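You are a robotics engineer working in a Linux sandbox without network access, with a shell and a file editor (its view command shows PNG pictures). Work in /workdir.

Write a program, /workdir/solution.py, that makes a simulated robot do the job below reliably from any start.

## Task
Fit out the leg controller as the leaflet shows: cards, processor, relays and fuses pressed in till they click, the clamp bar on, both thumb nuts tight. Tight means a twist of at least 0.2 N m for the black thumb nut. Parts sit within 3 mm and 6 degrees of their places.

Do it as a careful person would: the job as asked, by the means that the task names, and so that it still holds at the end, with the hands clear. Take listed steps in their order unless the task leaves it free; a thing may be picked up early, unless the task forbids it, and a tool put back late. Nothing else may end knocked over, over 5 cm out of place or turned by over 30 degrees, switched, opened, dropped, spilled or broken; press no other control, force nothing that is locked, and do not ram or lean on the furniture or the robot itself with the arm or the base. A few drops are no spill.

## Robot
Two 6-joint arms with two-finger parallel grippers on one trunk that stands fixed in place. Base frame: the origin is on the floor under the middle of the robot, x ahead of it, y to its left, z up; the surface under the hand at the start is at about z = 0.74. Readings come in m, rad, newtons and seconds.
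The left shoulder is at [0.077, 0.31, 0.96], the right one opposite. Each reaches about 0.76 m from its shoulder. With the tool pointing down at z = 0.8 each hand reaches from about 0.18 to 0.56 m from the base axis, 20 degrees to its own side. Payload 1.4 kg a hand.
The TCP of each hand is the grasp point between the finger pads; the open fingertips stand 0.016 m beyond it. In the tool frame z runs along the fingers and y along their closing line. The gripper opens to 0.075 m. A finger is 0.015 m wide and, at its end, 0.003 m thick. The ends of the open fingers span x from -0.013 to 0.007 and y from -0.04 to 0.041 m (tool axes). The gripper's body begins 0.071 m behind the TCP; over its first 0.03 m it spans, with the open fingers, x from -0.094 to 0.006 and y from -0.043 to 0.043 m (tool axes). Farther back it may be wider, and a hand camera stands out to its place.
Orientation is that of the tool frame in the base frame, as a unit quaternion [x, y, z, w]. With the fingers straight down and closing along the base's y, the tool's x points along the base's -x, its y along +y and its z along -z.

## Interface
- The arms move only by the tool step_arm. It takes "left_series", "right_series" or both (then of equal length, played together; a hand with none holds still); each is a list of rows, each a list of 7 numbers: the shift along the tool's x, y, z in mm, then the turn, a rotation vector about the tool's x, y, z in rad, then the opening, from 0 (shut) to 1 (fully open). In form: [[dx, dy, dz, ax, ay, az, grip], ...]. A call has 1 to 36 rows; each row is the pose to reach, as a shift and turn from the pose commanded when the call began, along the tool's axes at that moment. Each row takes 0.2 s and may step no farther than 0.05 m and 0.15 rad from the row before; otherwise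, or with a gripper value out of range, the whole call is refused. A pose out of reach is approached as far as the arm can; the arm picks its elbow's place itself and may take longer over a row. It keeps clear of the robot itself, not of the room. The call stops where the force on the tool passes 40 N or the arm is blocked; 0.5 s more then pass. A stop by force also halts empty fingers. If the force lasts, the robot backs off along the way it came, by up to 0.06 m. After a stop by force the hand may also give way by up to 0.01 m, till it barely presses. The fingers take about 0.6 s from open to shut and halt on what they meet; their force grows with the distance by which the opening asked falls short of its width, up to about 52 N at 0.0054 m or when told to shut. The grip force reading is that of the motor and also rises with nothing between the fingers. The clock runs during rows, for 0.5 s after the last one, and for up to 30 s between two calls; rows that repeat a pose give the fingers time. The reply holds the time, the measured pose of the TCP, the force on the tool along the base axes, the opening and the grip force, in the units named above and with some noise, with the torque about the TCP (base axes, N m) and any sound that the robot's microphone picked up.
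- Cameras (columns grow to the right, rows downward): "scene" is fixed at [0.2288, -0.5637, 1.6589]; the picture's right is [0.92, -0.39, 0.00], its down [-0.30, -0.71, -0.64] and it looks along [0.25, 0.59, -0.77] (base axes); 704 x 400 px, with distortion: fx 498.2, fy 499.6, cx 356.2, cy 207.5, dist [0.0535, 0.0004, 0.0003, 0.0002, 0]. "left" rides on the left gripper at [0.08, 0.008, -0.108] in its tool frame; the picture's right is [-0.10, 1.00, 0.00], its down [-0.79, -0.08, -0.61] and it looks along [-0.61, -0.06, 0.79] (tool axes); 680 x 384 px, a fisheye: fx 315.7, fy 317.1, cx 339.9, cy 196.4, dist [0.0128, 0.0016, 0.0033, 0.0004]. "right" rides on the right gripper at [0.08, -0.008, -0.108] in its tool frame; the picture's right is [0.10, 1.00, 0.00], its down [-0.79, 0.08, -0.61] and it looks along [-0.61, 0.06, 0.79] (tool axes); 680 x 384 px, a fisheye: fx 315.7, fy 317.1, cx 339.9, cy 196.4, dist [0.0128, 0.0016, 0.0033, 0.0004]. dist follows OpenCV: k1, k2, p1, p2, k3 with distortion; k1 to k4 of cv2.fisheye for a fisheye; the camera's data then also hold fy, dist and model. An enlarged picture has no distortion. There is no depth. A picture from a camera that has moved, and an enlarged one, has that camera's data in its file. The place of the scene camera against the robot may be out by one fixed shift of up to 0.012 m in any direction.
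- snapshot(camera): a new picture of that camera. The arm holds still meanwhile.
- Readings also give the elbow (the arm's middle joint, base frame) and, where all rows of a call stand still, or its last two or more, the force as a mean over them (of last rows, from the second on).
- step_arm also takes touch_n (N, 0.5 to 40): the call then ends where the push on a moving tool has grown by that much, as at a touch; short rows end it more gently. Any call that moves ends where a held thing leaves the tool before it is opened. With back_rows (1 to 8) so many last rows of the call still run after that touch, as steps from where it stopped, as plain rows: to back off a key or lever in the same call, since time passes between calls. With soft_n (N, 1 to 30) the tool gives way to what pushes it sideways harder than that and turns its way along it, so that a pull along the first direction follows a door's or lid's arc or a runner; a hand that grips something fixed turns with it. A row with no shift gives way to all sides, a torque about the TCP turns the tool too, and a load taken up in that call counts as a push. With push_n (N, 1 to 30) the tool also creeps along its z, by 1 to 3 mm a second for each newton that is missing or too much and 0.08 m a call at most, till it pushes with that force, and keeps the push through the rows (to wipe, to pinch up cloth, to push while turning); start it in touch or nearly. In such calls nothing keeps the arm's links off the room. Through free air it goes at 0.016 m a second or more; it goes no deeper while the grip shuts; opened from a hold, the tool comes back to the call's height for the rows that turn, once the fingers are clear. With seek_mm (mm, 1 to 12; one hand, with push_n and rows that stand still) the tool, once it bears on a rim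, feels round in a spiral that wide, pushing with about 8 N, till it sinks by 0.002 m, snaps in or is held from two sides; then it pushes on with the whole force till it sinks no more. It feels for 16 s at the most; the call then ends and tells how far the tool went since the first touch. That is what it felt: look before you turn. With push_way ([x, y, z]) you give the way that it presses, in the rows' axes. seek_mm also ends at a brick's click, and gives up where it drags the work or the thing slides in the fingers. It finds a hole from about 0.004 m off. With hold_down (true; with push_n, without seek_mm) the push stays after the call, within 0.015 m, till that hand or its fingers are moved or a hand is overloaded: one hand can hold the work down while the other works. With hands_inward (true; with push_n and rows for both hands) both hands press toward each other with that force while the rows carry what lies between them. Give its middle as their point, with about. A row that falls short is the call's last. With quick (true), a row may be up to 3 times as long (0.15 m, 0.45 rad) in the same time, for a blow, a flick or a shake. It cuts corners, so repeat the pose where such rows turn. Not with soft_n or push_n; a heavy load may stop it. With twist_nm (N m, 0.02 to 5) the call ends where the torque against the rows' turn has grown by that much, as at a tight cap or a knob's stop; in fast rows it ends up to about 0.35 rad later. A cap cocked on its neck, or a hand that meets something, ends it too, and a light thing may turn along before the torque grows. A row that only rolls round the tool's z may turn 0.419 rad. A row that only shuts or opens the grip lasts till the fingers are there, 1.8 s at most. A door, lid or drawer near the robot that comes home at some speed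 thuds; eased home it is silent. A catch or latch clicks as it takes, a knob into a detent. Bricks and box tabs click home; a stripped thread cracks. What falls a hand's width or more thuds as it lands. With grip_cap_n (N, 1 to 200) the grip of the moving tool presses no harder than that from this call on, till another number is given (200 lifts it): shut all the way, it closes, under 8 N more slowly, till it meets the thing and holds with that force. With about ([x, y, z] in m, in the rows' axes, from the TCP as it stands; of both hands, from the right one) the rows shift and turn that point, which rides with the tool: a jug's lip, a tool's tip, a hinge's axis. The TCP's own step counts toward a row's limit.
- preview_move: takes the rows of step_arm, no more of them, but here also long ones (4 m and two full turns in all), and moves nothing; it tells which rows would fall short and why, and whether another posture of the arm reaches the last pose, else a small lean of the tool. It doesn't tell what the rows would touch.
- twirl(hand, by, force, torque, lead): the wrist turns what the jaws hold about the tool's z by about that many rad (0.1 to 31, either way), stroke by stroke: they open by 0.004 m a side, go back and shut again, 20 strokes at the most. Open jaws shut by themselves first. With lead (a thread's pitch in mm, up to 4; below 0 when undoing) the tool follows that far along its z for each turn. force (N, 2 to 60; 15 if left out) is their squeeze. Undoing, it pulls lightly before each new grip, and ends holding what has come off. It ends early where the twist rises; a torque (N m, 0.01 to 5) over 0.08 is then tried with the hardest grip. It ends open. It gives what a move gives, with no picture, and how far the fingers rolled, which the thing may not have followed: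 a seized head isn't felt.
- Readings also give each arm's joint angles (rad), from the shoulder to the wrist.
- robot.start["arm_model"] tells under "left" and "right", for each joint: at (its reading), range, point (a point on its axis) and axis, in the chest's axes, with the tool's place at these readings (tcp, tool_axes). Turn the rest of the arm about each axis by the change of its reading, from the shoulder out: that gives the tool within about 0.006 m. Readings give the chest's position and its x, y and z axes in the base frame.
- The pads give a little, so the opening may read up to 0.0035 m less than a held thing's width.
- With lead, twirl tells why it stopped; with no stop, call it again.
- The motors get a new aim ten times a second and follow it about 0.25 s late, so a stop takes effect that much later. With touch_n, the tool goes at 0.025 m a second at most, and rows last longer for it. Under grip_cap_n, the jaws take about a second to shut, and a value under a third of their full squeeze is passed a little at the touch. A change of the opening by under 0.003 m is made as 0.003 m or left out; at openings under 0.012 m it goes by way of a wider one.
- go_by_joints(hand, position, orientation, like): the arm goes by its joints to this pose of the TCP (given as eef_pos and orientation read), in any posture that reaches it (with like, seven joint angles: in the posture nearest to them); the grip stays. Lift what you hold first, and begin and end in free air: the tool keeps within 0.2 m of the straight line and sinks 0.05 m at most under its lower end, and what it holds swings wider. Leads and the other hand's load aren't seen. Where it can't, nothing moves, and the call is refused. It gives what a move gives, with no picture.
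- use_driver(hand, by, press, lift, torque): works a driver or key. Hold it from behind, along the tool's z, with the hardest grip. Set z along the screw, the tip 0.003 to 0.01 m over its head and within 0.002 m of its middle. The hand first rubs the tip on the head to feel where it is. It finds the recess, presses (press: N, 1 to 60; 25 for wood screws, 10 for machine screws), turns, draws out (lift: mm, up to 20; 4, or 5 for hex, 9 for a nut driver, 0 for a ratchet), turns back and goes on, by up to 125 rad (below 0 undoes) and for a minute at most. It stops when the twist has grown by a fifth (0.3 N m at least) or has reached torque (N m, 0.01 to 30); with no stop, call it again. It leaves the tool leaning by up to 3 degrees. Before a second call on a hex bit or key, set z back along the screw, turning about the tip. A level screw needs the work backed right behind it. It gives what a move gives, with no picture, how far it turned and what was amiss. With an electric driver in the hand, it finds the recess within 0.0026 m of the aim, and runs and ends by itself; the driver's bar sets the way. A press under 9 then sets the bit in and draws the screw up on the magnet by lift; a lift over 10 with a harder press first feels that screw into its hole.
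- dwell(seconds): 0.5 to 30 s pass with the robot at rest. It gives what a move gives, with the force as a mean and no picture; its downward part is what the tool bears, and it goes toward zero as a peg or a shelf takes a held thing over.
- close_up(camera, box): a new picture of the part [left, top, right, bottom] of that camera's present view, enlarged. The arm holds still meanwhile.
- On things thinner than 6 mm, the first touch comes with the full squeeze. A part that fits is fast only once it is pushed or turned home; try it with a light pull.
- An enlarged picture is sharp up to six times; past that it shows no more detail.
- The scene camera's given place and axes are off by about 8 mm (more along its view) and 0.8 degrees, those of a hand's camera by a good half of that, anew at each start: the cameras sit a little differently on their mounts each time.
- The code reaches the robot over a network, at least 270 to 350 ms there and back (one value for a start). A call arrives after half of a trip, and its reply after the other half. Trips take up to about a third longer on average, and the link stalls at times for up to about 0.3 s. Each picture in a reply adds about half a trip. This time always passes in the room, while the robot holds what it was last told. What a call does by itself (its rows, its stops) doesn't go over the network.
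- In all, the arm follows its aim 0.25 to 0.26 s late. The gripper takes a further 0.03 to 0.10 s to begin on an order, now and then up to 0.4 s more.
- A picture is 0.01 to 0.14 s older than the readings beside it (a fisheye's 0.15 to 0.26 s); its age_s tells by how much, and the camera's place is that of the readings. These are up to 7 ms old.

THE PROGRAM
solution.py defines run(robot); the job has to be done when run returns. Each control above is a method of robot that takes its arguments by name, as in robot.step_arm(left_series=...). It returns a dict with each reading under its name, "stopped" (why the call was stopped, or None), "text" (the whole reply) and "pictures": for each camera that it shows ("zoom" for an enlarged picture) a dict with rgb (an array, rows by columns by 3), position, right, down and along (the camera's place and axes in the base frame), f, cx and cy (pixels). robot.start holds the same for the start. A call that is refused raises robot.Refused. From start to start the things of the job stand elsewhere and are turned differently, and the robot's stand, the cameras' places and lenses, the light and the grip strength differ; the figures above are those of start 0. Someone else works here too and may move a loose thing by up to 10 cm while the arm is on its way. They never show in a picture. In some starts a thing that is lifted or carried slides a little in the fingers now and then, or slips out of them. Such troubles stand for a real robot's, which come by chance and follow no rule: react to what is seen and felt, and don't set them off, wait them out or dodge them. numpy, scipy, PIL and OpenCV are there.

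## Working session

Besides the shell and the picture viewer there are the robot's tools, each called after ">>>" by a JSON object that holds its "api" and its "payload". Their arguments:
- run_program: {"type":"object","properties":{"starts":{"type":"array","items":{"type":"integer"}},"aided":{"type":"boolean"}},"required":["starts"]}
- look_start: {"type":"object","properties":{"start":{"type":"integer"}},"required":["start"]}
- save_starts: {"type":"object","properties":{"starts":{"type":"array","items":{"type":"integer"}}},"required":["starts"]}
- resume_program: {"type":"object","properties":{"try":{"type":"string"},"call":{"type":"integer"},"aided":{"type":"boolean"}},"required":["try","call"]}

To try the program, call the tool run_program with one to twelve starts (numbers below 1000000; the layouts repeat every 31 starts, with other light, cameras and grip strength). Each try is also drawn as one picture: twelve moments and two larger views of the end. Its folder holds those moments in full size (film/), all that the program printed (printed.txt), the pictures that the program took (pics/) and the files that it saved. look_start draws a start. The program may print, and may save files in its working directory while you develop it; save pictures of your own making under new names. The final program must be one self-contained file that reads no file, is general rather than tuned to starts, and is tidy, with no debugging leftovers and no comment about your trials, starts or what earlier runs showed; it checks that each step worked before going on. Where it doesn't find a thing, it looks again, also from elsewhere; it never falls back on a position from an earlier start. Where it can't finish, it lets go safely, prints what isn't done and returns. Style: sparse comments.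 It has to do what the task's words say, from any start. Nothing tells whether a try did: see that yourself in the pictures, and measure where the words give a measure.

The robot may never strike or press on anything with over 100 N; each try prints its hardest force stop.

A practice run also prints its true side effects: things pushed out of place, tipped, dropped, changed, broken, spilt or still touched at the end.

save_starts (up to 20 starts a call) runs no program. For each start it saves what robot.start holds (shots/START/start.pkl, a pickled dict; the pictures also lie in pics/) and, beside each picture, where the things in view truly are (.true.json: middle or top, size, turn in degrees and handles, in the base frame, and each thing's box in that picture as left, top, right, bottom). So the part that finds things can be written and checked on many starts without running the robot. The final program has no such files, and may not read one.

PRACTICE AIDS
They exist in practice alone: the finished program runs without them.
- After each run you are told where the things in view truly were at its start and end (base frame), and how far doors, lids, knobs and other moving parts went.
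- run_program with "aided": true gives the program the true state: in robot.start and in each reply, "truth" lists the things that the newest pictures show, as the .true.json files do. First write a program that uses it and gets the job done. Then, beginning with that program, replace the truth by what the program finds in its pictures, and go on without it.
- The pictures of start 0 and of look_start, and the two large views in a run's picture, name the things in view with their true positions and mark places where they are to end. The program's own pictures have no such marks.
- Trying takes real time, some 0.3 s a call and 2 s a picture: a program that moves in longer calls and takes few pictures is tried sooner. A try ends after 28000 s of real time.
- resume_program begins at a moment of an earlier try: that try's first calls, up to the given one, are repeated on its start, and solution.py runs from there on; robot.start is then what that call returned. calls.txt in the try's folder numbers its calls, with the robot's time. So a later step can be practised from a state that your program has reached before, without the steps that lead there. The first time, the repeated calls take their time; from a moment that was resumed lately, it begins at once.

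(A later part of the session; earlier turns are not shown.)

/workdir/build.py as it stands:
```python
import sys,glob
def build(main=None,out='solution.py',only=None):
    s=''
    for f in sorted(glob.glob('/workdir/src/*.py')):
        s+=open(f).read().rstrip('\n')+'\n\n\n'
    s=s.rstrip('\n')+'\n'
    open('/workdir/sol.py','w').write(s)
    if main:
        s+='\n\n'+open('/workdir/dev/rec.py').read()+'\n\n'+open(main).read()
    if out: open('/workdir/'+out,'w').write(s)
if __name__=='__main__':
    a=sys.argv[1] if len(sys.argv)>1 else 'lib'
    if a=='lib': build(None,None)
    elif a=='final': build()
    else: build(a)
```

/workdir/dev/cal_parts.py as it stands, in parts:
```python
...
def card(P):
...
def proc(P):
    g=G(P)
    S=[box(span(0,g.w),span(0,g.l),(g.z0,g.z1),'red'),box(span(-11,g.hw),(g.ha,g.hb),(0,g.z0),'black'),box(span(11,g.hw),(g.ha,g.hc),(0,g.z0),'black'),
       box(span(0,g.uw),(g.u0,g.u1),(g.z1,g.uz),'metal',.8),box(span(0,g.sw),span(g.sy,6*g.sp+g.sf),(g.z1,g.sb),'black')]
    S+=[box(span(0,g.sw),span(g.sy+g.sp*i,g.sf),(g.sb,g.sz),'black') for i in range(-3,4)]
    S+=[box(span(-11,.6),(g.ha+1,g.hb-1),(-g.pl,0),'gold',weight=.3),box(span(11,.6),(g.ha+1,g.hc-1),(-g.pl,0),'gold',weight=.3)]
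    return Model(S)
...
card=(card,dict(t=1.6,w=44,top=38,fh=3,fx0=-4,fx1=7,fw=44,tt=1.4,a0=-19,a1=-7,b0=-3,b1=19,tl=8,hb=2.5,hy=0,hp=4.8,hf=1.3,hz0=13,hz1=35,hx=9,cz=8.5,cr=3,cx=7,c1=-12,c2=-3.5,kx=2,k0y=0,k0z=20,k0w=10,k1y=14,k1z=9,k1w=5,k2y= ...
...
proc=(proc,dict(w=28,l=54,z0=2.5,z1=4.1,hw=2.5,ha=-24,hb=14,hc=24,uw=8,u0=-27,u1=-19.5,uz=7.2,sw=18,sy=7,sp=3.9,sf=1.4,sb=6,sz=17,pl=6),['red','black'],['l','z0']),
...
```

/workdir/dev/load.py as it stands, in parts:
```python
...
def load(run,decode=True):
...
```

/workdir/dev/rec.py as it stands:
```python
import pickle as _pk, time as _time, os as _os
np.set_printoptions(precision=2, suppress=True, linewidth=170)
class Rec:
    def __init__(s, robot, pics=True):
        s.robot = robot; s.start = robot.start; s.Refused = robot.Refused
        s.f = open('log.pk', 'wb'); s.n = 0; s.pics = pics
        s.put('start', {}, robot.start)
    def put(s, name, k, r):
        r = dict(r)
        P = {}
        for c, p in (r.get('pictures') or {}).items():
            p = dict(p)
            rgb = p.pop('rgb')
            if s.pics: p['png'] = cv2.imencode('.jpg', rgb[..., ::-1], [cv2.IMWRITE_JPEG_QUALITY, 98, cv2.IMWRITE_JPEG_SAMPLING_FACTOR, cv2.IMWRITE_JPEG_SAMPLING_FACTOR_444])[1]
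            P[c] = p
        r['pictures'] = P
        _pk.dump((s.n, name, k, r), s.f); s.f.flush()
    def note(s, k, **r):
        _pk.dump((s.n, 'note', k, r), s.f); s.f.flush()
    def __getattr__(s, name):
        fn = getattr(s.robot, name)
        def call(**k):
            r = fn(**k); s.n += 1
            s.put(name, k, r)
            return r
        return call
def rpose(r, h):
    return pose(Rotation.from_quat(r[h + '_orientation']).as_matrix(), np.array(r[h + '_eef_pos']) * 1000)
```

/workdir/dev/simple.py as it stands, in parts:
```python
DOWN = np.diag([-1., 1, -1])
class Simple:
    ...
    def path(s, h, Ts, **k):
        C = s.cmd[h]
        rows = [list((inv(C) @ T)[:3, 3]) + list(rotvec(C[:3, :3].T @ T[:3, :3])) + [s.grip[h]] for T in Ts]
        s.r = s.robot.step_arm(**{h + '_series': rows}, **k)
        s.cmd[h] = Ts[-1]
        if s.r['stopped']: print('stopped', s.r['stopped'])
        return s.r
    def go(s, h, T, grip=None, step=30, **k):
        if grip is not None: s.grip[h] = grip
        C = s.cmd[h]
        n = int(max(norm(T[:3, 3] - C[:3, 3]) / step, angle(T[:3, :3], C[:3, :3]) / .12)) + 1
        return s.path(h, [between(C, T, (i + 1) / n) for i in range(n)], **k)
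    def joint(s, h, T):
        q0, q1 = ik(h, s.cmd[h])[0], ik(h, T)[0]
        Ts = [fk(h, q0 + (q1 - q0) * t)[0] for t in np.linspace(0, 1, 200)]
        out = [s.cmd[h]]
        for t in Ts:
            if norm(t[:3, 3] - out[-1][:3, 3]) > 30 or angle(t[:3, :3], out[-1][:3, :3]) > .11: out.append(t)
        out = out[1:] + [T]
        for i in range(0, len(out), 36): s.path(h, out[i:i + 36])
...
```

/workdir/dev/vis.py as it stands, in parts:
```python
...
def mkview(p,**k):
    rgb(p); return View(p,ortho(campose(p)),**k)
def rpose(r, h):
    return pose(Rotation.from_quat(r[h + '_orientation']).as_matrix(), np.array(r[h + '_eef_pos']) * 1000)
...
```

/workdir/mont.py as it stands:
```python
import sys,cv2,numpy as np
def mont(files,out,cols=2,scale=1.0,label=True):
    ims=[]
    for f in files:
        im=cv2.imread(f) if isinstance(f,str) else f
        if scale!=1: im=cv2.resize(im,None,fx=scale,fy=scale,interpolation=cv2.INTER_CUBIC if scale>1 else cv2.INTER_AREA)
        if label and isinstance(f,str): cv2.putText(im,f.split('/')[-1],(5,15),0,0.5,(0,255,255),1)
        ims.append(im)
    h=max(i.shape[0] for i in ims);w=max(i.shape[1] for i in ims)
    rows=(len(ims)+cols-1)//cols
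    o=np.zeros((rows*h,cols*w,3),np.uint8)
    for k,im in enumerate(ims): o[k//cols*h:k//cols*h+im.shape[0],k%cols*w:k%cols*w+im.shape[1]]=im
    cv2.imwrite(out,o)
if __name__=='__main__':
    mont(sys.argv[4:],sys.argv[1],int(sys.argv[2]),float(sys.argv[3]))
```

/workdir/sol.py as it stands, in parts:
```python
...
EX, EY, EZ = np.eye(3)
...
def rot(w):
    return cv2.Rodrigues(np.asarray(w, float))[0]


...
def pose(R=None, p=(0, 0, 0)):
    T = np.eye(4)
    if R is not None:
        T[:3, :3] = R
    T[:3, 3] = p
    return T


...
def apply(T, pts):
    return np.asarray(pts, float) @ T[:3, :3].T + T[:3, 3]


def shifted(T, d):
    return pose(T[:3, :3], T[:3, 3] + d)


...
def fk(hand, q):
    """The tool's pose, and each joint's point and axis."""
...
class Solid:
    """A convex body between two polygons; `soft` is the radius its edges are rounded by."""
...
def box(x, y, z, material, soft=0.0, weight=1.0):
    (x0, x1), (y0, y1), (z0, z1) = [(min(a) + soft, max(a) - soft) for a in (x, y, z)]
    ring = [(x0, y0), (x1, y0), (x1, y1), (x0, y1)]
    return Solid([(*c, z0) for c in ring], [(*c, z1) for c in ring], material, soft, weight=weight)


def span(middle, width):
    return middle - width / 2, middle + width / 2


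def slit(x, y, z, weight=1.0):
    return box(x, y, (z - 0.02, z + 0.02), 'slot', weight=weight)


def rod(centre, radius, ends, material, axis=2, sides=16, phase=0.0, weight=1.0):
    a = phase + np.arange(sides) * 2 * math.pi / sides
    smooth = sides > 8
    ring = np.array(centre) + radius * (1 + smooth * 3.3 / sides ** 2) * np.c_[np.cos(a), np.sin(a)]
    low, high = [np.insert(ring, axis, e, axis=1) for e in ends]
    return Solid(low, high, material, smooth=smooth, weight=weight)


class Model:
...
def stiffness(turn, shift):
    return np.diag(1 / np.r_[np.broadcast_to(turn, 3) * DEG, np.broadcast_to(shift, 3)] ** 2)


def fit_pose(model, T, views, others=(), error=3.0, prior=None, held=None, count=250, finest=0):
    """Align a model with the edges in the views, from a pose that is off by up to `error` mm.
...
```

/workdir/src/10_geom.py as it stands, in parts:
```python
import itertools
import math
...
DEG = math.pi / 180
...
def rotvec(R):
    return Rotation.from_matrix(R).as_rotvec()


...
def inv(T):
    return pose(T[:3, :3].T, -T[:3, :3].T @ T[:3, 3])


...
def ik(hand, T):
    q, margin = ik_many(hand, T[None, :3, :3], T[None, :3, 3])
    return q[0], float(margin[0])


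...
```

```bash
cd /workdir && export OMP_NUM_THREADS=1 OPENBLAS_NUM_THREADS=1 && cat > src/25_things.py <<'E'
# ---------------------------------------------------------------- the things

FINGER = [(16, -6.6, 2.63), (-9.2, -29.8, 7.2), (-20, -37.7, 11.4), (-35, -52.4, 17.8),
          (-46, -72, 22.4), (-56, -92, 22.8)]    # z, x of the swept edge, thickness
TIP_Z, FINGER_EDGE = 16.0, 5.1


def pad_relief(z):
    return -0.32 + (TIP_Z - z) * 0.0386


@functools.lru_cache(400)
def gripper_model(gap):
    solids = []
    for s in (-1, 1):
        rings = [[(x, s * (gap / 2 + y), z) for x, y in ((FINGER_EDGE, pad_relief(z)), (FINGER_EDGE, out),
                                                         (swept, out), (swept, pad_relief(z)))]
                 for z, swept, out in FINGER]
        for k in range(5):
            solids.append(Solid(rings[k + 1], rings[k], 'finger', weight=float(k < 4)))
            solids[-1].sharp[:] = False
    solids += [box((-94, 6), (-48, 48), (-80, -66), 'finger', weight=0),
               box((-90, 6), span(0, gap + 46), (-66, -54), 'finger', weight=0),
               rod((-44, 0), 29, (-190, -80), 'finger', sides=8, weight=0)]
    return Model(solids)


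FUSE_COLOURS = ['yellow', 'green', 'orange', 'red']
PCB_TOP, POST_TOP, STUD_TOP = 23.6, 71.2, 90.0
CARD_SEATS = [(-54 + 36 * i, 42, 32.6) for i in range(4)]
FUSE_SEATS = [(-102 + 26 * i, -38, 35.6) for i in range(4)]
RELAY_SEATS = [(62, -38, 34.6), (100, -38, 34.6)]
PROCESSOR_SEAT = (18, -38, 32.0)
POSTS = [(-100, 42), (100, 42)]


def chassis_model():
    z = PCB_TOP
    solids = [box((-118, 118), (-73, 73), (z - 1.5, z), 'pcb'),
              box((-120, 120), (-75, 75), (0, 20), 'metal', weight=0),
              box(span(7, 6), (-63.6, -22.6), (z, 32), 'black'),
              box(span(29, 6), (-63.6, -12.6), (z, 32), 'black')]
    for x, y, top in CARD_SEATS:
        solids += [box(span(x, 14), span(y, 48), (z, top), 'white'),
                   slit(span(x, 1.9), (y - 19.2, y - 6.9), top), slit(span(x, 1.9), (y - 3.2, y + 19.1), top)]
    for (x, y, top), colour in zip(FUSE_SEATS, FUSE_COLOURS):
        solids += [box(span(x, 13), span(y, 34), (z, top), 'black'),
                   box(span(x, 13), span(-61, 7.2), (z, z + 0.1), colour)]
        solids += [slit(span(x, 1.3), span(y + s * 8.2, 8.3), top) for s in (-1, 1)]
    for x, y, top in RELAY_SEATS:
        solids.append(box(span(x, 25), span(y, 31), (z, top), 'cream'))
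        solids += [slit(span(x + a, 1.3), span(y + b, 6.6), top) for a in (-6, 6) for b in (-8, 8)]
    for post in POSTS:
        solids += [rod(post, 6.35, (z, POST_TOP), 'brass', sides=6), rod(post, 3, (POST_TOP, STUD_TOP), 'metal')]
    return Model(solids)


CHASSIS = chassis_model()
E
sed -i 's/^import itertools/import functools\nimport itertools/' src/10_geom.py
python3 build.py
cat > dev/fkerr.py <<'E'
from dev.vis import *
def camcal(run,L=None):
    out={};last=None
    for n,name,k,r in L or load(run,False):
        if name=='step_arm': last=r
        if name=='close_up' and k['box']==[150,4,530,384] and k['camera'] not in out:
            h=k['camera'];v=mkview(r['pictures']['zoom']);v.T=inv(rpose(last,h))@v.T
            m=gripper_model(round(last[h+'_finger_gap']*1000,1))
            f=fit_pose(m,np.eye(4),[v],error=12,held=stiffness(.5,6),count=500)
            out[h]=inv(f.T)@v.T
    return out
if __name__=='__main__':
  P,its=pickle.load(open('tmp/ch.pk','rb'))
  data=[]
  for run in ['005_start0','005_start18']:
    L=load(run,False);cam=camcal(run,L);last=None
    for n,name,k,r in L:
        if name=='step_arm': prev=last;last=r
        for (rn,nn,h,CH),VT,FT in its:
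            if rn==run and nn==n and name=='close_up':
                v=mkview(r['pictures']['zoom']); f=fit_pose(CHASSIS,FT,[v],error=4,count=800)
                T=CH@inv(f.T)@v.T@inv(cam[h]); R=rpose(last,h)
                q=ik(h,R)[0];qt=ik(h,T)[0]
                print(run[4:],n,h,round(f.quality,2),'q',q,'dp',T[:3,3]-R[:3,3],'w',rotvec(T[:3,:3]@R[:3,:3].T)/DEG,'dq',(qt-q)/DEG)
                data.append((run,h,q,T,ik(h,rpose(prev,h))[0]))
  pickle.dump(data,open('tmp/fkerr.pk','wb'))
E
python3 -m dev.fkerr
```

```text
start0 25 left 0.65 q [-0.87  0.77  1.19  1.16  0.37  1.37] dp [10.45  2.22  2.05] w [ 4.94  2.69 -5.29] dq [ 0.74  3.58 -6.13  5.63  1.19  6.49]
start0 28 left 0.8 q [-0.61  0.88  0.94  1.18  0.19 -0.45] dp [0.22 8.05 0.46] w [ 4.25  2.91 -5.75] dq [-0.1   4.76 -8.44  7.3   1.17  5.95]
start0 31 left 0.73 q [-0.38  0.84  1.08  1.06 -0.31  0.11] dp [ 0.92  6.47 -3.34] w [ 2.85  0.86 -5.36] dq [-0.28  3.78 -6.41  6.1   1.61  5.58]
start0 34 left 0.71 q [-0.52  0.87  0.94  1.22 -0.2   0.91] dp [ 5.86  6.6  -0.99] w [ 2.91  1.1  -5.46] dq [ 0.17  4.78 -8.44  7.12  1.58  5.85]
start0 37 left 0.82 q [-0.55  0.81  1.08  1.19  0.2  -1.47] dp [-2.49  5.95 -1.86] w [ 3.44  3.38 -5.52] dq [ 0.01  4.4  -7.46  6.57  1.02  5.68]
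start0 40 left 0.77 q [-0.98  0.69  1.37  0.96  0.67 -0.05] dp [8.72 8.5  4.23] w [ 6.9   3.02 -4.06] dq [ 0.83  2.95 -4.53  4.93  0.98  6.43]
start0 43 left 0.69 q [-0.32  0.26  1.92  0.48 -0.33  0.02] dp [ 0.38  5.03 -6.9 ] w [ 4.22  0.38 -4.61] dq [-0.59  2.4  -2.95  3.99  1.74  5.58]
start0 47 right 0.61 q [ 1.    0.9   0.95  1.19 -0.37 -1.64] dp [-5.48  0.71  0.45] w [ 2.35 -1.17 -1.82] dq [ 0.59 -2.38  4.33 -3.61 -0.01  2.6 ]
start0 50 right 0.76 q [ 0.65  0.86  1.01  1.01 -0.05  1.11] dp [-3.99  4.63  3.13] w [ 1.77 -1.09 -1.57] dq [ 0.55 -2.76  4.66 -3.73  0.14  2.24]
start0 53 right 0.78 q [ 0.76  0.86  1.01  0.95 -0.01 -0.47] dp [-4.26  0.86  1.8 ] w [ 1.72 -0.72 -1.85] dq [ 0.23 -2.69  4.6  -3.6   0.01  2.21]
start0 56 right 0.83 q [ 0.76  0.86  1.02  1.    0.08 -1.11] dp [-3.55 -0.3   2.11] w [ 1.39 -0.8  -1.87] dq [ 0.21 -2.57  4.34 -3.48 -0.14  2.13]
start0 59 right 0.69 q [ 0.73  1.02  0.68  1.34 -0.21  1.82] dp [-3.64  5.97  2.49] w [ 2.1  -1.44 -1.61] dq [ 0.69 -3.87  7.07 -5.18  0.34  2.4 ]
start0 62 right 0.75 q [ 0.93  0.86  0.91  1.15 -0.44  0.71] dp [-6.12  4.23 -0.97] w [ 2.09 -0.95 -1.4 ] dq [ 0.73 -2.42  4.57 -3.38 -0.03  2.41]
start0 65 right 0.77 q [0.68 0.4  1.71 0.48 0.06 0.01] dp [-6.58  2.46  3.51] w [ 1.75 -0.55 -1.17] dq [ 0.61 -2.12  2.8  -2.33 -0.11  2.04]
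start18 25 left 0.69 q [-0.8   0.94  0.87  1.27  0.37  1.44] dp [ 4.56  5.49 -0.11] w [ 2.8   2.73 -2.44] dq [ 0.82  3.21 -5.97  5.43 -0.08  3.49]
start18 28 left 0.77 q [-0.44  0.9   0.94  1.08  0.02 -0.78] dp [-3.84  4.91 -1.19] w [ 1.73  2.21 -2.77] dq [ 0.12  2.56 -4.67  4.79  0.02  2.96]
start18 31 left 0.71 q [-0.47  0.89  0.94  1.05 -0.15  0.49] dp [-0.16  8.22 -1.06] w [ 1.77  1.94 -2.4 ] dq [ 0.59  2.71 -4.93  5.2   0.03  3.11]
start18 34 left 0.7 q [-0.51  0.86  1.    1.09 -0.15  1.23] dp [ 2.02  7.65 -1.18] w [ 1.75  1.98 -2.39] dq [ 0.77  2.99 -5.41  5.49  0.05  3.25]
start18 37 left 0.84 q [-0.5   0.89  0.93  1.18  0.19 -1.57] dp [-4.57  3.04 -1.74] w [ 1.72  2.69 -2.7 ] dq [ 0.08  2.89 -5.22  4.99 -0.1   2.84]
start18 40 left 0.73 q [-0.89  0.81  1.17  0.97  0.66  0.06] dp [ 2.96  9.08 -0.15] w [ 3.66  2.62 -1.84] dq [ 0.8   1.47 -2.18  3.14 -0.14  3.36]
start18 43 left 0.76 q [-0.29  0.43  1.68  0.56 -0.34  0.05] dp [-2.25  4.45 -3.72] w [ 1.78  1.58 -2.26] dq [ 0.17  1.63 -2.43  3.79  0.09  2.9 ]
start18 47 right 0.7 q [ 0.91  1.07  0.64  1.29 -0.36 -1.74] dp [-0.91  4.89  0.04] w [1.73 0.19 1.25] dq [ 0.02 -1.99  3.54 -3.19  1.37 -1.11]
start18 50 right 0.79 q [0.57 0.96 0.87 1.   0.   1.19] dp [-4.91  2.88  4.13] w [ 1.69 -1.33  2.01] dq [ 0.2  -3.21  5.57 -4.36  1.25 -1.49]
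start18 53 right 0.87 q [ 0.76  0.87  1.05  0.82 -0.08 -0.81] dp [-1.06  1.54  2.22] w [ 1.36 -0.98  1.8 ] dq [-0.03 -2.27  3.96 -3.45  1.01 -1.55]
start18 56 right 0.88 q [ 0.7   0.9   0.97  0.96  0.08 -1.33] dp [-1.17  3.95  3.37] w [ 1.66 -1.43  1.83] dq [ 0.15 -2.49  4.28 -3.82  0.87 -1.48]
start18 59 right 0.8 q [ 0.78  0.79  1.03  0.96 -0.32  0.85] dp [-4.72  2.92  1.52] w [ 1.41 -0.28  1.81] dq [ 0.23 -2.15  3.64 -3.05  1.33 -1.23]
start18 62 right 0.83 q [ 0.6   0.54  1.5   0.55  0.1  -0.06] dp [-4.32  1.67  4.59] w [ 0.94 -1.75  2.07] dq [ 0.34 -2.21  3.03 -2.62  0.74 -1.59]
```

```bash
cd /workdir && export OMP_NUM_THREADS=1 OPENBLAS_NUM_THREADS=1 && cat > dev/fkerr2.py <<'E'
from dev.vis import *
from scipy.optimize import least_squares
data=pickle.load(open('tmp/fkerr.pk','rb'))
def grav(h,q):
    T,P,A=fk(h,q)
    ms=[(1.47,(P[1]+P[2])/2,1),(.98,(P[2]+P[3])/2,2),(.47,(P[3]+P[4])/2,3),(.4,P[4],4),(.7,apply(T,[-40,0,-100]),5)]
    return np.array([sum(np.cross((c-P[j])/1000,[0,0,-9.81*m])@A[j] for m,c,k in ms if k>=j) for j in range(6)])
keys=sorted({d[:2] for d in data})
for mode in ('off','off+base','off+sag','off+sag+base','off+base+back','off+sag+base+back+tool'):
  print(mode)
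  for key in keys:
    D=[d for d in data if d[:2]==key];h=key[1];G=[grav(h,d[2]) for d in D]
    def res(x,raw=False):
        out=[]
        for (_,_,q,T,qp),g in zip(D,G):
            qq=q+x[:6]*DEG+x[6:12]*DEG*g*('sag' in mode)+x[15:21]*DEG*np.sign(q-qp)*('back' in mode)
            F=shifted(fk(h,qq)[0],x[12:15]*('base' in mode))@pose(rot(x[21:24]*DEG*('tool' in mode)),x[24:27]*('tool' in mode))
            out.append(np.r_[T[:3,3]-F[:3,3],rotvec(T[:3,:3]@F[:3,:3].T)/DEG*4])
        if raw: return np.array(out)
        return np.r_[np.ravel(out),x[:6]/5,x[6:12]/.3,x[12:15]/4,x[15:21]/.3,x[21:24]/.4,x[24:27]/1.5]
    s=least_squares(res,np.zeros(27));r=res(s.x,True);r[:,3:]/=4
    print(' ',key,'rms',np.sqrt((r**2).mean(0)),'o',s.x[:6],s.x[6:12] if 'sag' in mode else '',s.x[12:15] if 'base' in mode else '',s.x[15:] if 'back' in mode else '')
E
python3 -m dev.fkerr2
```

```text
off
  ('005_start0', 'left') rms [3.68 2.8  2.07 0.27 0.27 0.19] o [ 0.13  2.89 -4.57  4.92  1.27  5.94]   
  ('005_start0', 'right') rms [1.87 1.53 1.68 0.24 0.17 0.18] o [ 0.47 -2.3   3.87 -3.17  0.09  2.22]   
  ('005_start18', 'left') rms [2.4  2.51 1.21 0.16 0.22 0.14] o [ 0.47  1.87 -3.18  3.95 -0.04  3.07]   
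  ('005_start18', 'right') rms [1.23 0.88 1.37 0.18 0.25 0.18] o [ 0.1  -2.23  3.71 -3.25  1.19 -1.48]   
off+base
  ('005_start0', 'left') rms [1.14 1.15 0.54 0.23 0.14 0.18] o [0.28 0.21 0.42 2.86 1.26 6.06]  [ 9.65 -8.    1.78] 
  ('005_start0', 'right') rms [1.23 1.58 0.96 0.22 0.1  0.18] o [ 0.07 -0.84  1.43 -2.34  0.19  1.85]  [-6.66 -1.76  0.28] 
  ('005_start18', 'left') rms [1.01 1.91 0.66 0.13 0.1  0.14] o [ 0.24 -0.1   0.73  2.19 -0.02  2.85]  [ 8.06 -2.44  2.02] 
  ('005_start18', 'right') rms [1.   0.93 0.85 0.18 0.15 0.16] o [-0.6  -1.3   2.25 -2.8   1.42 -2.12]  [-6.74  2.42  0.68] 
off+sag
  ('005_start0', 'left') rms [3.12 2.82 0.62 0.29 0.38 0.18] o [ 0.15  5.03 -5.24  4.99  1.22  5.99] [-0.   -0.18  0.07  0.48 -0.26 -0.  ]  
  ('005_start0', 'right') rms [1.75 1.47 0.96 0.3  0.17 0.18] o [ 0.48 -3.84  4.56 -3.23  0.06  2.24] [-0.    0.12 -0.1  -0.08  0.19  0.  ]  
  ('005_start18', 'left') rms [2.08 2.53 0.62 0.18 0.18 0.13] o [ 0.49  3.55 -3.72  3.96 -0.08  3.12] [-0.   -0.14  0.06  0.39 -0.14  0.  ]  
  ('005_start18', 'right') rms [1.18 0.84 0.68 0.23 0.23 0.18] o [ 0.11 -3.87  3.89 -3.31  1.16 -1.47] [ 0.    0.13 -0.01 -0.01  0.1   0.  ]  
off+sag+base
  ('005_start0', 'left') rms [1.1  1.15 0.52 0.2  0.12 0.18] o [ 0.28  0.33 -0.08  2.86  1.27  6.07] [-0.   -0.01  0.08  0.17  0.24  0.01] [ 9.53 -7.91  1.82] 
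  ('005_start0', 'right') rms [1.24 1.54 0.89 0.23 0.1  0.18] o [ 0.1  -1.72  1.27 -2.2   0.17  1.87] [0.   0.05 0.04 0.14 0.09 0.  ] [-6.   -1.36 -1.31] 
  ('005_start18', 'left') rms [0.99 1.9  0.65 0.12 0.1  0.14] o [ 0.25  0.1   0.58  2.19 -0.02  2.86] [ 0.   -0.01  0.01  0.11  0.16  0.01] [ 7.89 -2.41  2.1 ] 
  ('005_start18', 'right') rms [0.95 0.9  0.61 0.2  0.16 0.16] o [-0.53 -2.73  2.22 -2.74  1.38 -2.05] [-0.    0.09  0.05  0.09  0.03  0.  ] [-5.49  2.68 -0.96] 
off+base+back
  ('005_start0', 'left') rms [0.68 1.14 0.37 0.18 0.13 0.09] o [ 0.23  0.64 -0.09  2.96  1.29  6.06]  [ 8.52 -7.07  2.91] [-0.16  0.01  0.15  0.14 -0.1  -0.    0.    0.    0.    0.    0.    0.  ]
  ('005_start0', 'right') rms [0.62 0.5  0.82 0.18 0.09 0.09] o [ 0.36 -0.28  0.57 -2.08  0.12  2.15]  [-6.42 -4.46  0.94] [-0.2   0.06  0.13 -0.05 -0.18  0.12  0.    0.    0.    0.    0.    0.  ]
  ('005_start18', 'left') rms [0.6  0.57 0.61 0.11 0.11 0.06] o [ 0.15  0.51 -0.28  2.53 -0.    2.79]  [ 6.55 -1.07  2.48] [-0.22  0.06  0.15 -0.01 -0.16  0.08  0.    0.    0.    0.    0.    0.  ]
  ('005_start18', 'right') rms [0.81 0.88 0.73 0.16 0.1  0.12] o [-0.48 -0.97  1.72 -2.62  1.35 -2.  ]  [-6.81  1.01  1.  ] [-0.12  0.09  0.14  0.02 -0.13  0.    0.    0.    0.    0.    0.    0.  ]
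off+sag+base+back+tool
  ('005_start0', 'left') rms [0.34 0.35 0.2  0.12 0.09 0.07] o [ 0.27  1.1  -0.37  2.95  1.24  6.06] [-0.   -0.03 -0.01  0.05  0.16 -0.  ] [ 8.34 -7.04  2.41] [-0.15  0.01  0.09  0.08 -0.1  -0.03 -0.02  0.22  0.05  1.45 -0.28 -0.68]
  ('005_start0', 'right') rms [0.37 0.19 0.75 0.17 0.07 0.1 ] o [ 0.26 -0.58  0.85 -2.01  0.13  2.03] [ 0.    0.02 -0.07  0.01  0.01 -0.  ] [-6.6  -3.76 -0.64] [-0.15  0.03  0.05 -0.03 -0.12  0.08 -0.02  0.14  0.01  0.83  0.07 -1.2 ]
  ('005_start18', 'left') rms [0.3  0.27 0.54 0.04 0.08 0.07] o [ 0.22  1.15 -0.26  2.55  0.03  2.83] [ 0.   -0.03 -0.05  0.07  0.02  0.  ] [ 6.24 -1.57  2.31] [-0.16  0.04  0.08  0.02 -0.11  0.03  0.09  0.02  0.02  1.1  -0.12 -0.98]
  ('005_start18', 'right') rms [0.25 0.37 0.49 0.12 0.09 0.1 ] o [-0.48 -1.7   1.28 -2.42  1.39 -2.01] [ 0.    0.07  0.    0.03  0.05 -0.  ] [-7.1   0.96 -0.11] [-0.12  0.05  0.07  0.01 -0.14 -0.02  0.01  0.19 -0.01  1.26  0.02 -0.58]
```

```bash
cd /workdir && python3 - <<'E'
s=open('src/25_things.py').read()
s=s.replace("""FINGER = [(16, -6.6, 2.63), (-9.2, -29.8, 7.2), (-20, -37.7, 11.4), (-35, -52.4, 17.8),
          (-46, -72, 22.4), (-56, -92, 22.8)]""","""FINGER = [(16, -5.5, 2.63), (-9.2, -28.7, 7.2), (-20, -36.6, 11.4), (-35, -51.3, 17.8),
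          (-46, -71, 22.4), (-56, -91, 22.8)]""").replace("16.0, 5.1","16.0, 6.2")
open('src/25_things.py','w').write(s)
E
cat dev/simple.py > dev/m4.py && cat >> dev/m4.py <<'E'
def run(robot):
    robot = Rec(robot); S = Simple(robot); h = 'left'
    S.go(h, S.cmd[h]); robot.close_up(camera=h, box=[150, 4, 530, 384])
    T0 = pose(rot(EY * -20 * DEG) @ DOWN, [540, 90, 830])
    print(ik(h, T0))
    S.joint(h, shifted(T0, [0, 0, 60])); S.go(h, T0)
    q0 = ik(h, T0)[0]
    def at(q, pic, n=1):
        S.path(h, [fk(h, q)[0]] * n)
        robot.note('cmd', T=S.cmd[h])
        if pic: robot.close_up(camera=h, box=[220, 90, 460, 330])
    amp = np.array([.008, .008, .008, .02, .02, .02])
    for s in [0, .15, .3, .45, .6, .8, 1, .9, .8, .65, .5, .35, .2, 0, -.3, -.6, -1, -.9, -.8, -.65, -.5, -.35, -.2, 0, .3]:
        at(q0 + amp * s * [1, 1, -1, 1, 1, 1], True)
    for i in range(4):
        robot.dwell(seconds=1); robot.note('cmd', T=S.cmd[h])
    rng = np.random.default_rng(0); T = S.cmd[h]
    for i in range(25):
        T = shifted(T, rng.normal(size=3) * .7)
        at(ik(h, T)[0], True)
E
python3 build.py dev/m4.py
```

```text
(no output)
```

>>> {"api": "run_program", "payload": {"starts": [18], "aided": true}}

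```text
start 18: the program ran to its end; ended at 101 s after 108 calls; force stops 0; side effects: none; picture: runs/008_start18/film.png
truly, at the start (base frame, m): leg controller chassis middle [0.52, 0.05, 0.785], turned -90.0 degrees; orange clamp bar middle [0.538, 0.33, 0.763], turned -90.0 degrees; purple motor card middle [0.472, 0.411, 0.775], turned -90.0 degrees; purple motor card middle [0.472, 0.355, 0.775], turned -90.0 degrees; purple motor card middle [0.472, 0.299, 0.775], turned -90.0 degrees; purple motor card middle [0.49, 0.206, 0.754], turned -81.0 degrees; yellow blade fuse middle [0.526, -0.346, 0.755], turned -5.0 degrees; green blade fuse middle [0.44, -0.111, 0.755], turned 158.0 degrees; orange blade fuse middle [0.606, -0.226, 0.755], turned 12.0 degrees; red blade fuse middle [0.435, -0.178, 0.755], turned 118.0 degrees; blue power relay middle [0.589, -0.345, 0.762], turned -83.0 degrees; blue power relay middle [0.564, -0.277, 0.762], turned 1.0 degrees; red processor module middle [0.491, -0.088, 0.753], turned 80.0 degrees; black thumb nut middle [0.42, 0.449, 0.749], turned 160.0 degrees; black thumb nut middle [0.592, 0.247, 0.758], turned -105.0 degrees; motor card board middle [0.53, 0.33, 0.753], turned -90.0 degrees
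truly, at the end (base frame, m): leg controller chassis middle [0.52, 0.05, 0.785], turned -90.0 degrees; orange clamp bar middle [0.538, 0.33, 0.763], turned -90.0 degrees; purple motor card middle [0.472, 0.411, 0.775], turned -90.0 degrees; purple motor card middle [0.472, 0.355, 0.775], turned -90.0 degrees; purple motor card middle [0.472, 0.299, 0.775], turned -90.0 degrees; purple motor card middle [0.49, 0.206, 0.754], turned -81.0 degrees; yellow blade fuse middle [0.526, -0.346, 0.755], turned -5.0 degrees; green blade fuse middle [0.44, -0.111, 0.755], turned 158.0 degrees; orange blade fuse middle [0.606, -0.226, 0.755], turned 12.0 degrees; red blade fuse middle [0.435, -0.178, 0.755], turned 118.0 degrees; blue power relay middle [0.589, -0.345, 0.762], turned -83.0 degrees; blue power relay middle [0.564, -0.277, 0.762], turned 1.0 degrees; red processor module middle [0.491, -0.088, 0.753], turned 80.0 degrees; black thumb nut middle [0.42, 0.449, 0.749], turned 160.0 degrees; black thumb nut middle [0.592, 0.247, 0.758], turned -105.0 degrees; motor card board middle [0.53, 0.33, 0.753], turned -90.0 degrees
(array([-0.42,  0.97,  1.  ,  0.86,  0.14, -0.4 ]), 0.4087880459597478)
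```

```bash
cd /workdir && export OMP_NUM_THREADS=1 OPENBLAS_NUM_THREADS=1 && cat > dev/fric.py <<'E'
from dev.vis import *
from dev.fkerr import camcal
run=sys.argv[1];L=load(run,False);cam=camcal(run,L);h='left'
CH=pose(rot(EZ*-90*DEG),[520,50,740]);q0=None;F=None
np.set_printoptions(precision=1)
for n,name,k,r in L:
    if name in('step_arm','dwell'):
        last=r
    if name=='note':
        qc=ik(h,r['T'])[0];qr=ik(h,rpose(last,h))[0]
        if q0 is None: q0=qc;print(last['text'],last['left_orientation'],last['left_joint angles'])
        print('\n',n,'c',(qc-q0)*1000,'r',(qr-q0)*1000,end=' ')
    if name=='close_up' and q0 is not None:
        v=mkview(r['pictures']['zoom']);v.T=rpose(last,h)@cam[h];v.screens=[(gripper_model(75.),inv(cam[h]))]
        if F is None:
            F=max([fit_pose(CHASSIS,shifted(CH,[a,b,0]),[v],error=12,count=500,finest=1) for a in(-12,0,12) for b in(-12,0,12)],key=lambda f:f.quality).T
        f=fit_pose(CHASSIS,F,[v],error=3,count=800);F=f.T
        T=CH@inv(f.T)@v.T@inv(cam[h]);dq=ik(h,T)[0]-qr
        if 'dq0' not in dir(): dq0=dq
        print('t-r',(dq-dq0)*1000,end='')
E
python3 -m dev.fric $(ls runs | tail -1)
```

```text
clock: 8.3
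left_eef_pos: [0.5417, 0.087, 0.8347]
left_orientation: [-0.001, 0.985, -0.002, 0.175]
left_contact_force: [-0.9, 0.6, 0.3]
left_mean force: [-0.69, 0.74, 0.08]
left_wrist_torque: [0.0, 0.03, 0.0]
left_finger_gap: 0.0749
left_grasp_force: 0.1
left_joint angles: [0.428, 0.97, 0.0, 0.972, 0.873, 1.71, 0.405]
left_elbow: [0.276, 0.201, 1.109]
right_eef_pos: [0.2527, -0.4754, 0.9641]
right_orientation: [0.002, 1.0, -0.007, 0.001]
right_contact_force: [0.5, 0.1, 1.0]
right_mean force: [0.3, 0.21, 0.11]
right_wrist_torque: [0.0, 0.02, 0.01]
right_finger_gap: 0.0749
right_grasp_force: 0.0
right_joint angles: [-0.632, 0.079, 0.0, 1.806, 1.246, 1.581, -0.628]
right_elbow: [0.0932, -0.3239, 1.223]
left joints allow a turn about the tool's z of: [2.443, -1.571]
chest position: [-0.0001, -0.0, 0.96]
chest axes: [[1.0, 0.0, 0.0], [0.0, 1.0, 0.0], [0.0, 0.0, 1.0]] [-0.001, 0.985, -0.002, 0.175] [0.428, 0.97, 0.0, 0.972, 0.873, 1.71, 0.405]

 5 c [0. 0. 0. 0. 0. 0.] r [ -3.1   6.6 -30.7  20.7  -1.3  -5.1] t-r [0. 0. 0. 0. 0. 0.]
 7 c [ 1.2  1.2 -1.2  3.   3.   3. ] r [ -0.8   5.3 -14.8  10.3  -1.8  -3.2] t-r [-2.2  1.6 -1.3  2.1  0.3 -1.7]
 9 c [ 2.4  2.4 -2.4  6.   6.   6. ] r [-1.   3.5  6.5  0.1  5.  -3. ] t-r [-2.   3.6 -5.9  6.4  0.5 -1.7]
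 11 c [ 3.6  3.6 -3.6  9.   9.   9. ] r [1.  4.2 5.4 2.7 4.1 6.8] t-r [-3.9  1.2 -2.8  3.4  1.4 -3.2]
 13 c [ 4.8  4.8 -4.8 12.  12.  12. ] r [-0.2  3.4 -3.7 11.7 13.4  7.2] t-r [-2.8  2.7 -7.6  6.7 -1.6 -2.7]
 15 c [ 6.4  6.4 -6.4 16.  16.  16. ] r [ 4.   2.9 -2.  10.9  9.2 12.7] t-r [-5.   3.4 -6.8  6.4  2.6 -3.5]
 17 c [ 8.  8. -8. 20. 20. 20.] r [ 3.2  5.1 -3.1 15.4 17.5 14.7] t-r [-3.2  1.6 -3.9  4.6 -0.2 -1.4]
 19 c [ 7.2  7.2 -7.2 18.  18.  18. ] r [  4.7   6.1 -13.3  21.9  16.   16.3] t-r [-4.   4.9 -9.5  8.   1.4 -2.1]
 21 c [ 6.4  6.4 -6.4 16.  16.  16. ] r [  4.3   9.2 -18.7  26.8  17.2  15.8] t-r [-3.5  1.7 -3.9  3.   0.1 -1.7]
 23 c [ 5.2  5.2 -5.2 13.  13.  13. ] r [  1.7   7.8 -18.2  25.3  16.6  15.4] t-r [ -0.9   4.4 -10.1   7.7   0.7  -1.1]
 25 c [ 4.  4. -4. 10. 10. 10.] r [ 4.8  6.9 -7.9 15.7 10.2 11.4] t-r [-4.   3.5 -9.2  7.2  1.9 -4.2]
 27 c [ 2.8  2.8 -2.8  7.   7.   7. ] r [ 1.   7.1 -4.1  5.  10.2  8.1] t-r [-0.2  4.4 -6.9  6.   1.9 -1.1]
 29 c [ 1.6  1.6 -1.6  4.   4.   4. ] r [  0.3   8.5 -10.4   9.9  10.4   7.4] t-r [ 0.5  2.9 -6.5  5.7  1.7 -0.8]
 31 c [0. 0. 0. 0. 0. 0.] r [ -0.4   9.4 -12.1  10.3   4.1   7.8] t-r [ 1.1  1.1 -5.1  4.   1.5 -3.2]
 33 c [-2.4 -2.4  2.4 -6.  -6.  -6. ] r [ -1.7   5.7 -10.1   0.1  -3.2  -5.9] t-r [ 1.6  4.2 -6.5  6.9  2.  -2. ]
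 35 c [ -4.8  -4.8   4.8 -12.  -12.  -12. ] r [ -7.2   5.8 -11.2   1.5  -1.3 -11.2] t-r [ 1.9  3.1 -3.   1.7 -2.  -1.5]
 37 c [ -8.  -8.   8. -20. -20. -20.] r [ -6.8  -1.3  11.4 -18.4 -12.1 -14.3] t-r [ 0.6  2.9 -5.6  5.3  0.9 -1.6]
 39 c [ -7.2  -7.2   7.2 -18.  -18.  -18. ] r [ -7.4   0.9   5.3 -14.4 -11.9 -14.9] t-r [ 1.2  0.4  0.7  1.2  0.5 -0.9]
 41 c [ -6.4  -6.4   6.4 -16.  -16.  -16. ] r [ -6.2  -5.2  18.4 -23.7 -11.4 -13.4] t-r [-0.1  0.3  2.6  0.2 -0.1 -2.4]
 43 c [ -5.2  -5.2   5.2 -13.  -13.  -13. ] r [ -5.4  -3.4   3.4 -10.4 -11.3 -14.7] t-r [-0.9 -0.1 -0.3  1.9  0.  -1.2]
 45 c [ -4.  -4.   4. -10. -10. -10.] r [ -5.4  -3.6   2.9  -9.8 -11.3 -14.7] t-r [-0.9  0.2 -0.2  1.5 -0.  -1.2]
 47 c [-2.8 -2.8  2.8 -7.  -7.  -7. ] r [ -4.3  -1.9  -1.4  -2.1 -10.7  -7.7] t-r [-2.1 -1.2  1.6 -0.5 -0.4 -2.4]
 49 c [-1.6 -1.6  1.6 -4.  -4.  -4. ] r [-4.9 -2.9  3.6 -5.5 -4.4 -7.3] t-r [-1.5 -0.1  0.8  0.3  0.1 -2.1]
 51 c [0. 0. 0. 0. 0. 0.] r [-3.3 -4.7  8.2 -5.9 -3.8 -5.8] t-r [-2.9  2.5 -4.9  5.5 -0.4 -2.8]
 53 c [ 2.4  2.4 -2.4  6.   6.   6. ] r [-1.9 -2.   3.3  2.7  5.8 -3.2] t-r [-3.6  3.5 -7.6  6.3 -0.1 -1.3]
 55 c [ 2.4  2.4 -2.4  6.   6.   6. ] r [-1.8 -1.7  1.9  3.7  5.8 -3.2] 
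 56 c [ 2.4  2.4 -2.4  6.   6.   6. ] r [-1.7 -1.2  1.   4.2  5.8 -3.1] 
 57 c [ 2.4  2.4 -2.4  6.   6.   6. ] r [-1.4 -1.   0.3  4.7  5.7 -2.8] 
 58 c [ 2.4  2.4 -2.4  6.   6.   6. ] r [-1.4 -1.   0.3  4.7  5.7 -2.8] 
 59 c [ 2.3  2.7 -4.7  8.1  6.   5.9] r [-1.7 -0.3 -2.2  6.5  5.8 -3.1] t-r [-3.2  2.  -4.5  4.2  0.2 -1.2]
 61 c [ 1.7  3.7 -7.7 10.1  6.2  5.3] r [-3.6  2.9 -7.7  8.   8.9 -4.4] t-r [-1.3  3.4 -7.5  5.9 -3.   0.2]
 63 c [  3.6   7.1 -12.   10.8   5.6   7.2] r [ -1.6   7.5 -15.9  11.3   8.3  -2.5] t-r [-3.2  2.2 -6.2  5.2 -2.4 -1.5]
 65 c [ 2.1  3.7 -5.8  8.1  6.1  5.7] r [ -0.8   6.8 -14.    9.1   5.9   0.1] t-r [-4.   3.  -5.2  7.1  0.3 -2.4]
 67 c [ 0.5 -3.2 10.6 -1.1  6.6  4.2] r [-2.9  4.4  8.3  2.1  4.8  0.8] t-r [-1.8  6.5 -9.9  9.6  1.2 -3. ]
 69 c [-0.6 -4.6 14.1 -3.1  6.9  3.1] r [-3.5  7.9  3.3  6.2  6.   0.2] t-r [-1.2  2.7 -4.4  4.6  0.1 -2.5]
 71 c [ 1.  -4.8 14.9 -3.8  6.4  4.6] r [-2.9  7.7  3.7  5.9  5.8  0.8] t-r [-1.8  2.9 -5.   5.   0.2 -3. ]
 73 c [0.9 0.7 3.6 1.9 6.5 4.6] r [-2.8  8.  -4.3  9.3  5.9 -0.8] t-r [-1.9  2.  -4.1  3.1  0.4 -1.5]
 75 c [ 1.5  4.1 -0.7  2.7  6.3  5.2] r [ -2.5   8.  -11.    9.4   6.4   0.1] t-r [-2.2  1.5 -3.6  3.3 -0.2 -2.4]
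 77 c [0.5 1.6 3.4 1.3 6.6 4.1] r [-2.2  4.9 -6.8  5.7  5.3  0.4] t-r [-2.3  4.7 -7.8  7.1  0.9 -2.6]
 79 c [-0.4 -1.5  9.5 -1.7  6.9  3.3] r [-0.9  6.9 -6.   7.1  5.2  1.4] t-r [-3.6  2.7 -4.5  4.7  1.  -3.2]
 81 c [ 0.2 -0.2  6.1  0.4  6.7  3.9] r [-1.   6.5 -4.8  6.3  5.2  1.3] t-r [-3.4  3.3 -6.   5.8  1.  -3.1]
 83 c [-0.3 -2.7  8.6  0.5  6.8  3.4] r [-1.3  8.6 -2.4  9.3  6.5  0.6] t-r [-3.1  1.8 -2.6  3.2 -0.1 -2.5]
 85 c [-1.1  3.6 -7.5 10.3  7.1  2.7] r [-2.6  6.2  2.5  6.8  6.5  1.3] t-r [-1.7  4.2 -7.5  5.7 -0.2 -3.2]
 87 c [  0.7   6.9 -14.2  13.6   6.5   4.3] r [-2.6  7.9 -2.1  8.   7.6 -0.4] t-r [-1.7  2.5 -5.3  5.  -1.3 -1.5]
 89 c [  2.3   2.2 -11.1  14.8   6.    5.9] r [-2.6  5.7 -9.8 13.1  7.5 -0. ] t-r [-1.7  3.8 -6.2  4.9 -1.2 -1.7]
 91 c [  5.    6.2 -19.4  18.9   5.2   8.5] r [ -0.1   7.8 -15.9  18.7   6.    2.1] t-r [-4.   1.3 -6.3  3.9  0.4 -3. ]
 93 c [  4.3   1.6 -12.7  16.8   5.4   7.8] r [ -0.6   5.5 -15.5  16.1   5.8   1.9] t-r [-3.5  3.4 -6.6  6.3  0.8 -2.9]
 95 c [ 4.1 -3.8 -3.8 13.4  5.5  7.6] r [ 0.1  4.5 -4.9 15.6  6.   2. ] t-r [-4.1  0.6  1.8  2.4  0.4 -2.7]
 97 c [  3.    1.  -10.8  15.8   5.8   6.5] r [-1.   1.2  4.2  9.9  6.1  2.9] t-r [-2.9  3.9 -8.7  8.2  0.4 -3.6]
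 99 c [  1.3   0.4 -14.7  20.5   6.4   4.9] r [-2.7  1.1 -3.2 13.9  8.1  1.8] t-r [-1.1  3.5 -7.7  6.7 -1.7 -2.4]
 101 c [  1.4  -1.7 -10.   17.9   6.3   5. ] r [-0.5  1.4 -2.7 11.9  6.1  1.7] t-r [-3.2  3.2 -5.6  6.1  0.3 -2.2]
 103 c [  3.9   1.3 -17.4  21.9   5.5   7.5] r [ 0.2  1.4 -8.4 18.3  7.7  2.6] t-r [-3.5  2.9 -5.9  4.9 -1.2 -1.7]
 105 c [ 2.8 -6.9 -4.1 16.9  5.9  6.3] r [  0.3   2.8 -10.5  21.1   6.8   2.4] t-r [-3.4  1.  -1.1  1.5 -0.2 -1.5]
 107 c [  2.6  -3.3 -15.8  25.1   6.    6.1] r [ 0.2  0.2 -5.7 20.7  6.   2. ] t-r [-3.3  3.8 -6.7  5.2  0.6 -1.2]
```

```bash
cd /workdir && export OMP_NUM_THREADS=1 OPENBLAS_NUM_THREADS=1 && rm -f tmp/fuse.pk tmp/relay.pk && python3 - <<'E'
import pickle
P=pickle.load(open('tmp/proc.pk','rb'));print(P);P['sy']=8.1;pickle.dump(P,open('tmp/proc.pk','wb'))
print(pickle.load(open('tmp/card.pk','rb')))
E
python3 -m dev.cal_parts fuse .35 8 | tail -6; cp tmp/a.png tmp/fuse.png; python3 -m dev.cal_parts relay .35 8 | tail -6; cp tmp/a.png tmp/relay.png;  python3 -m dev.cal_parts proc .3 8 | tail -6; cp tmp/a.png tmp/proc.png; python3 mont.py tmp/a.png 2 .52 tmp/fuse.png tmp/relay.png tmp/proc.png
```

```text
{'w': np.float64(28.022646109294303), 'l': 54, 'z0': 2.5, 'z1': np.float64(3.9765821151078327), 'hw': np.float64(2.5503215591995487), 'ha': np.float64(-23.622791393114866), 'hb': np.float64(13.449419055558792), 'hc': np.float64(21.795110783717263), 'uw': np.float64(8.562862932399085), 'u0': np.float64(-27.008899713984825), 'u1': np.float64(-19.720416780298198), 'uz': np.float64(7.52494269351869), 'sw': np.float64(18.002129303180595), 'sy': np.float64(4.049005183052713), 'sp': np.float64(4.074429182794343), 'sf': np.float64(1.5968320492233123), 'sb': np.float64(6.677084215034057), 'sz': np.float64(15.944236014301982), 'pl':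 np.float64(6.897519426117288)}
{'t': np.float64(1.5522504472039371), 'w': 44, 'top': 38, 'fh': np.float64(3.8207361528838395), 'fx0': np.float64(-3.921698178772251), 'fx1': np.float64(6.9120565005724215), 'fw': np.float64(43.93901263621), 'tt': np.float64(1.5770443556070743), 'a0': np.float64(-18.959375507997002), 'a1': np.float64(-7.120627999122208), 'b0': np.float64(-2.877198824278229), 'b1': np.float64(18.99124061017166), 'tl': np.float64(7.546295534968256), 'hb': np.float64(3.1280319443133937), 'hy': np.float64(0.045933875895290306), 'hp': np.float64(4.783932789152508), 'hf': np.float64(1.4990202232857224), 'hz0': np.float64(12.95374688537617), 'hz1': np.float64(36.049749332862376), 'hx': np.float64(9.044636533075046), 'cz': np.float64(8.405221257408444), 'cr': np.float64(3.1038004138730737), 'cx': np.float64(6.6867730603806335), 'c1': np.float64(-12.983721075329688), 'c2': np.float64(-4.000686020120974), 'kx': np.float64(2.0445816036395232), 'k0y': np.float64(0.019470480723022866), 'k0z': np.float64(21.993302977587028), 'k0w': np.float64(10.080737326536045), 'k1y': np.float64(13.079742486515075), 'k1z': np.float64(9.920335914763218), 'k1w': np.float64(5.058816358006811), 'k2y': np.float64(-14.028363617315145), 'k2z': np.float64(9.93151808962183), 'k2w': np.float64(5.063196138577761), 'k3y': np.float64(14.075306699754428), 'k3z': np.float64(30.03210859592619), 'k3w': np.float64(4.044958150022511)}
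005_start18 113 2 [0.56 0.55 0.48] 0.59 0.05 0.11 tilt 86 depth 3
0 [0.65 0.63] 1.0685042824642133
3 [0.64 0.34] 0.3398736075425507
6 [0.63 0.37] 0.7185105504489946
9 [0.65 0.34] 0.10105435654215454
t=8.63?, w=29.83, h=18.76?, r=0.39?, ct=9.37?, c0=18.22?, cr=-0.79?, bt=-0.02, by=8.60, bw=8.25, bl=11.67
006_start12 53 8 [0.53 0.48 0.33] 0.58 0.04 0.09 tilt 7 depth 13
0 [0.7  0.42] 0.1606859002180451
3 [0.66 0.28] 0.029480145834326083
6 [0.66 0.27] 0.01981132405713673
9 [0.66 0.27] 0.023616364369631295
t=22.15, top=25.04, r=1.06, bx=6.04, bt=0.87, by=8.03, bw=6.16, bl=10.04
006_start12 61 2 [0.3 0.3 0.3] 0.4 0.05 0.08 tilt 8 depth 18
0 [0.33 0.6 ] 1.3594157548466697
3 [0.3  0.37] 0.09795069866156512
6 [0.3  0.37] 0.019054390125576103
9 [0.3  0.37] 0.02817412958521718
w=28.05, z1=4.18, hw=2.64, ha=-23.58, hb=13.42, hc=21.14, uw=8.67, u0=-27.17, u1=-19.53, uz=7.54, sw=17.90, sy=8.02, sp=4.06, sf=1.64, sb=8.03, sz=16.18, pl=7.00
```

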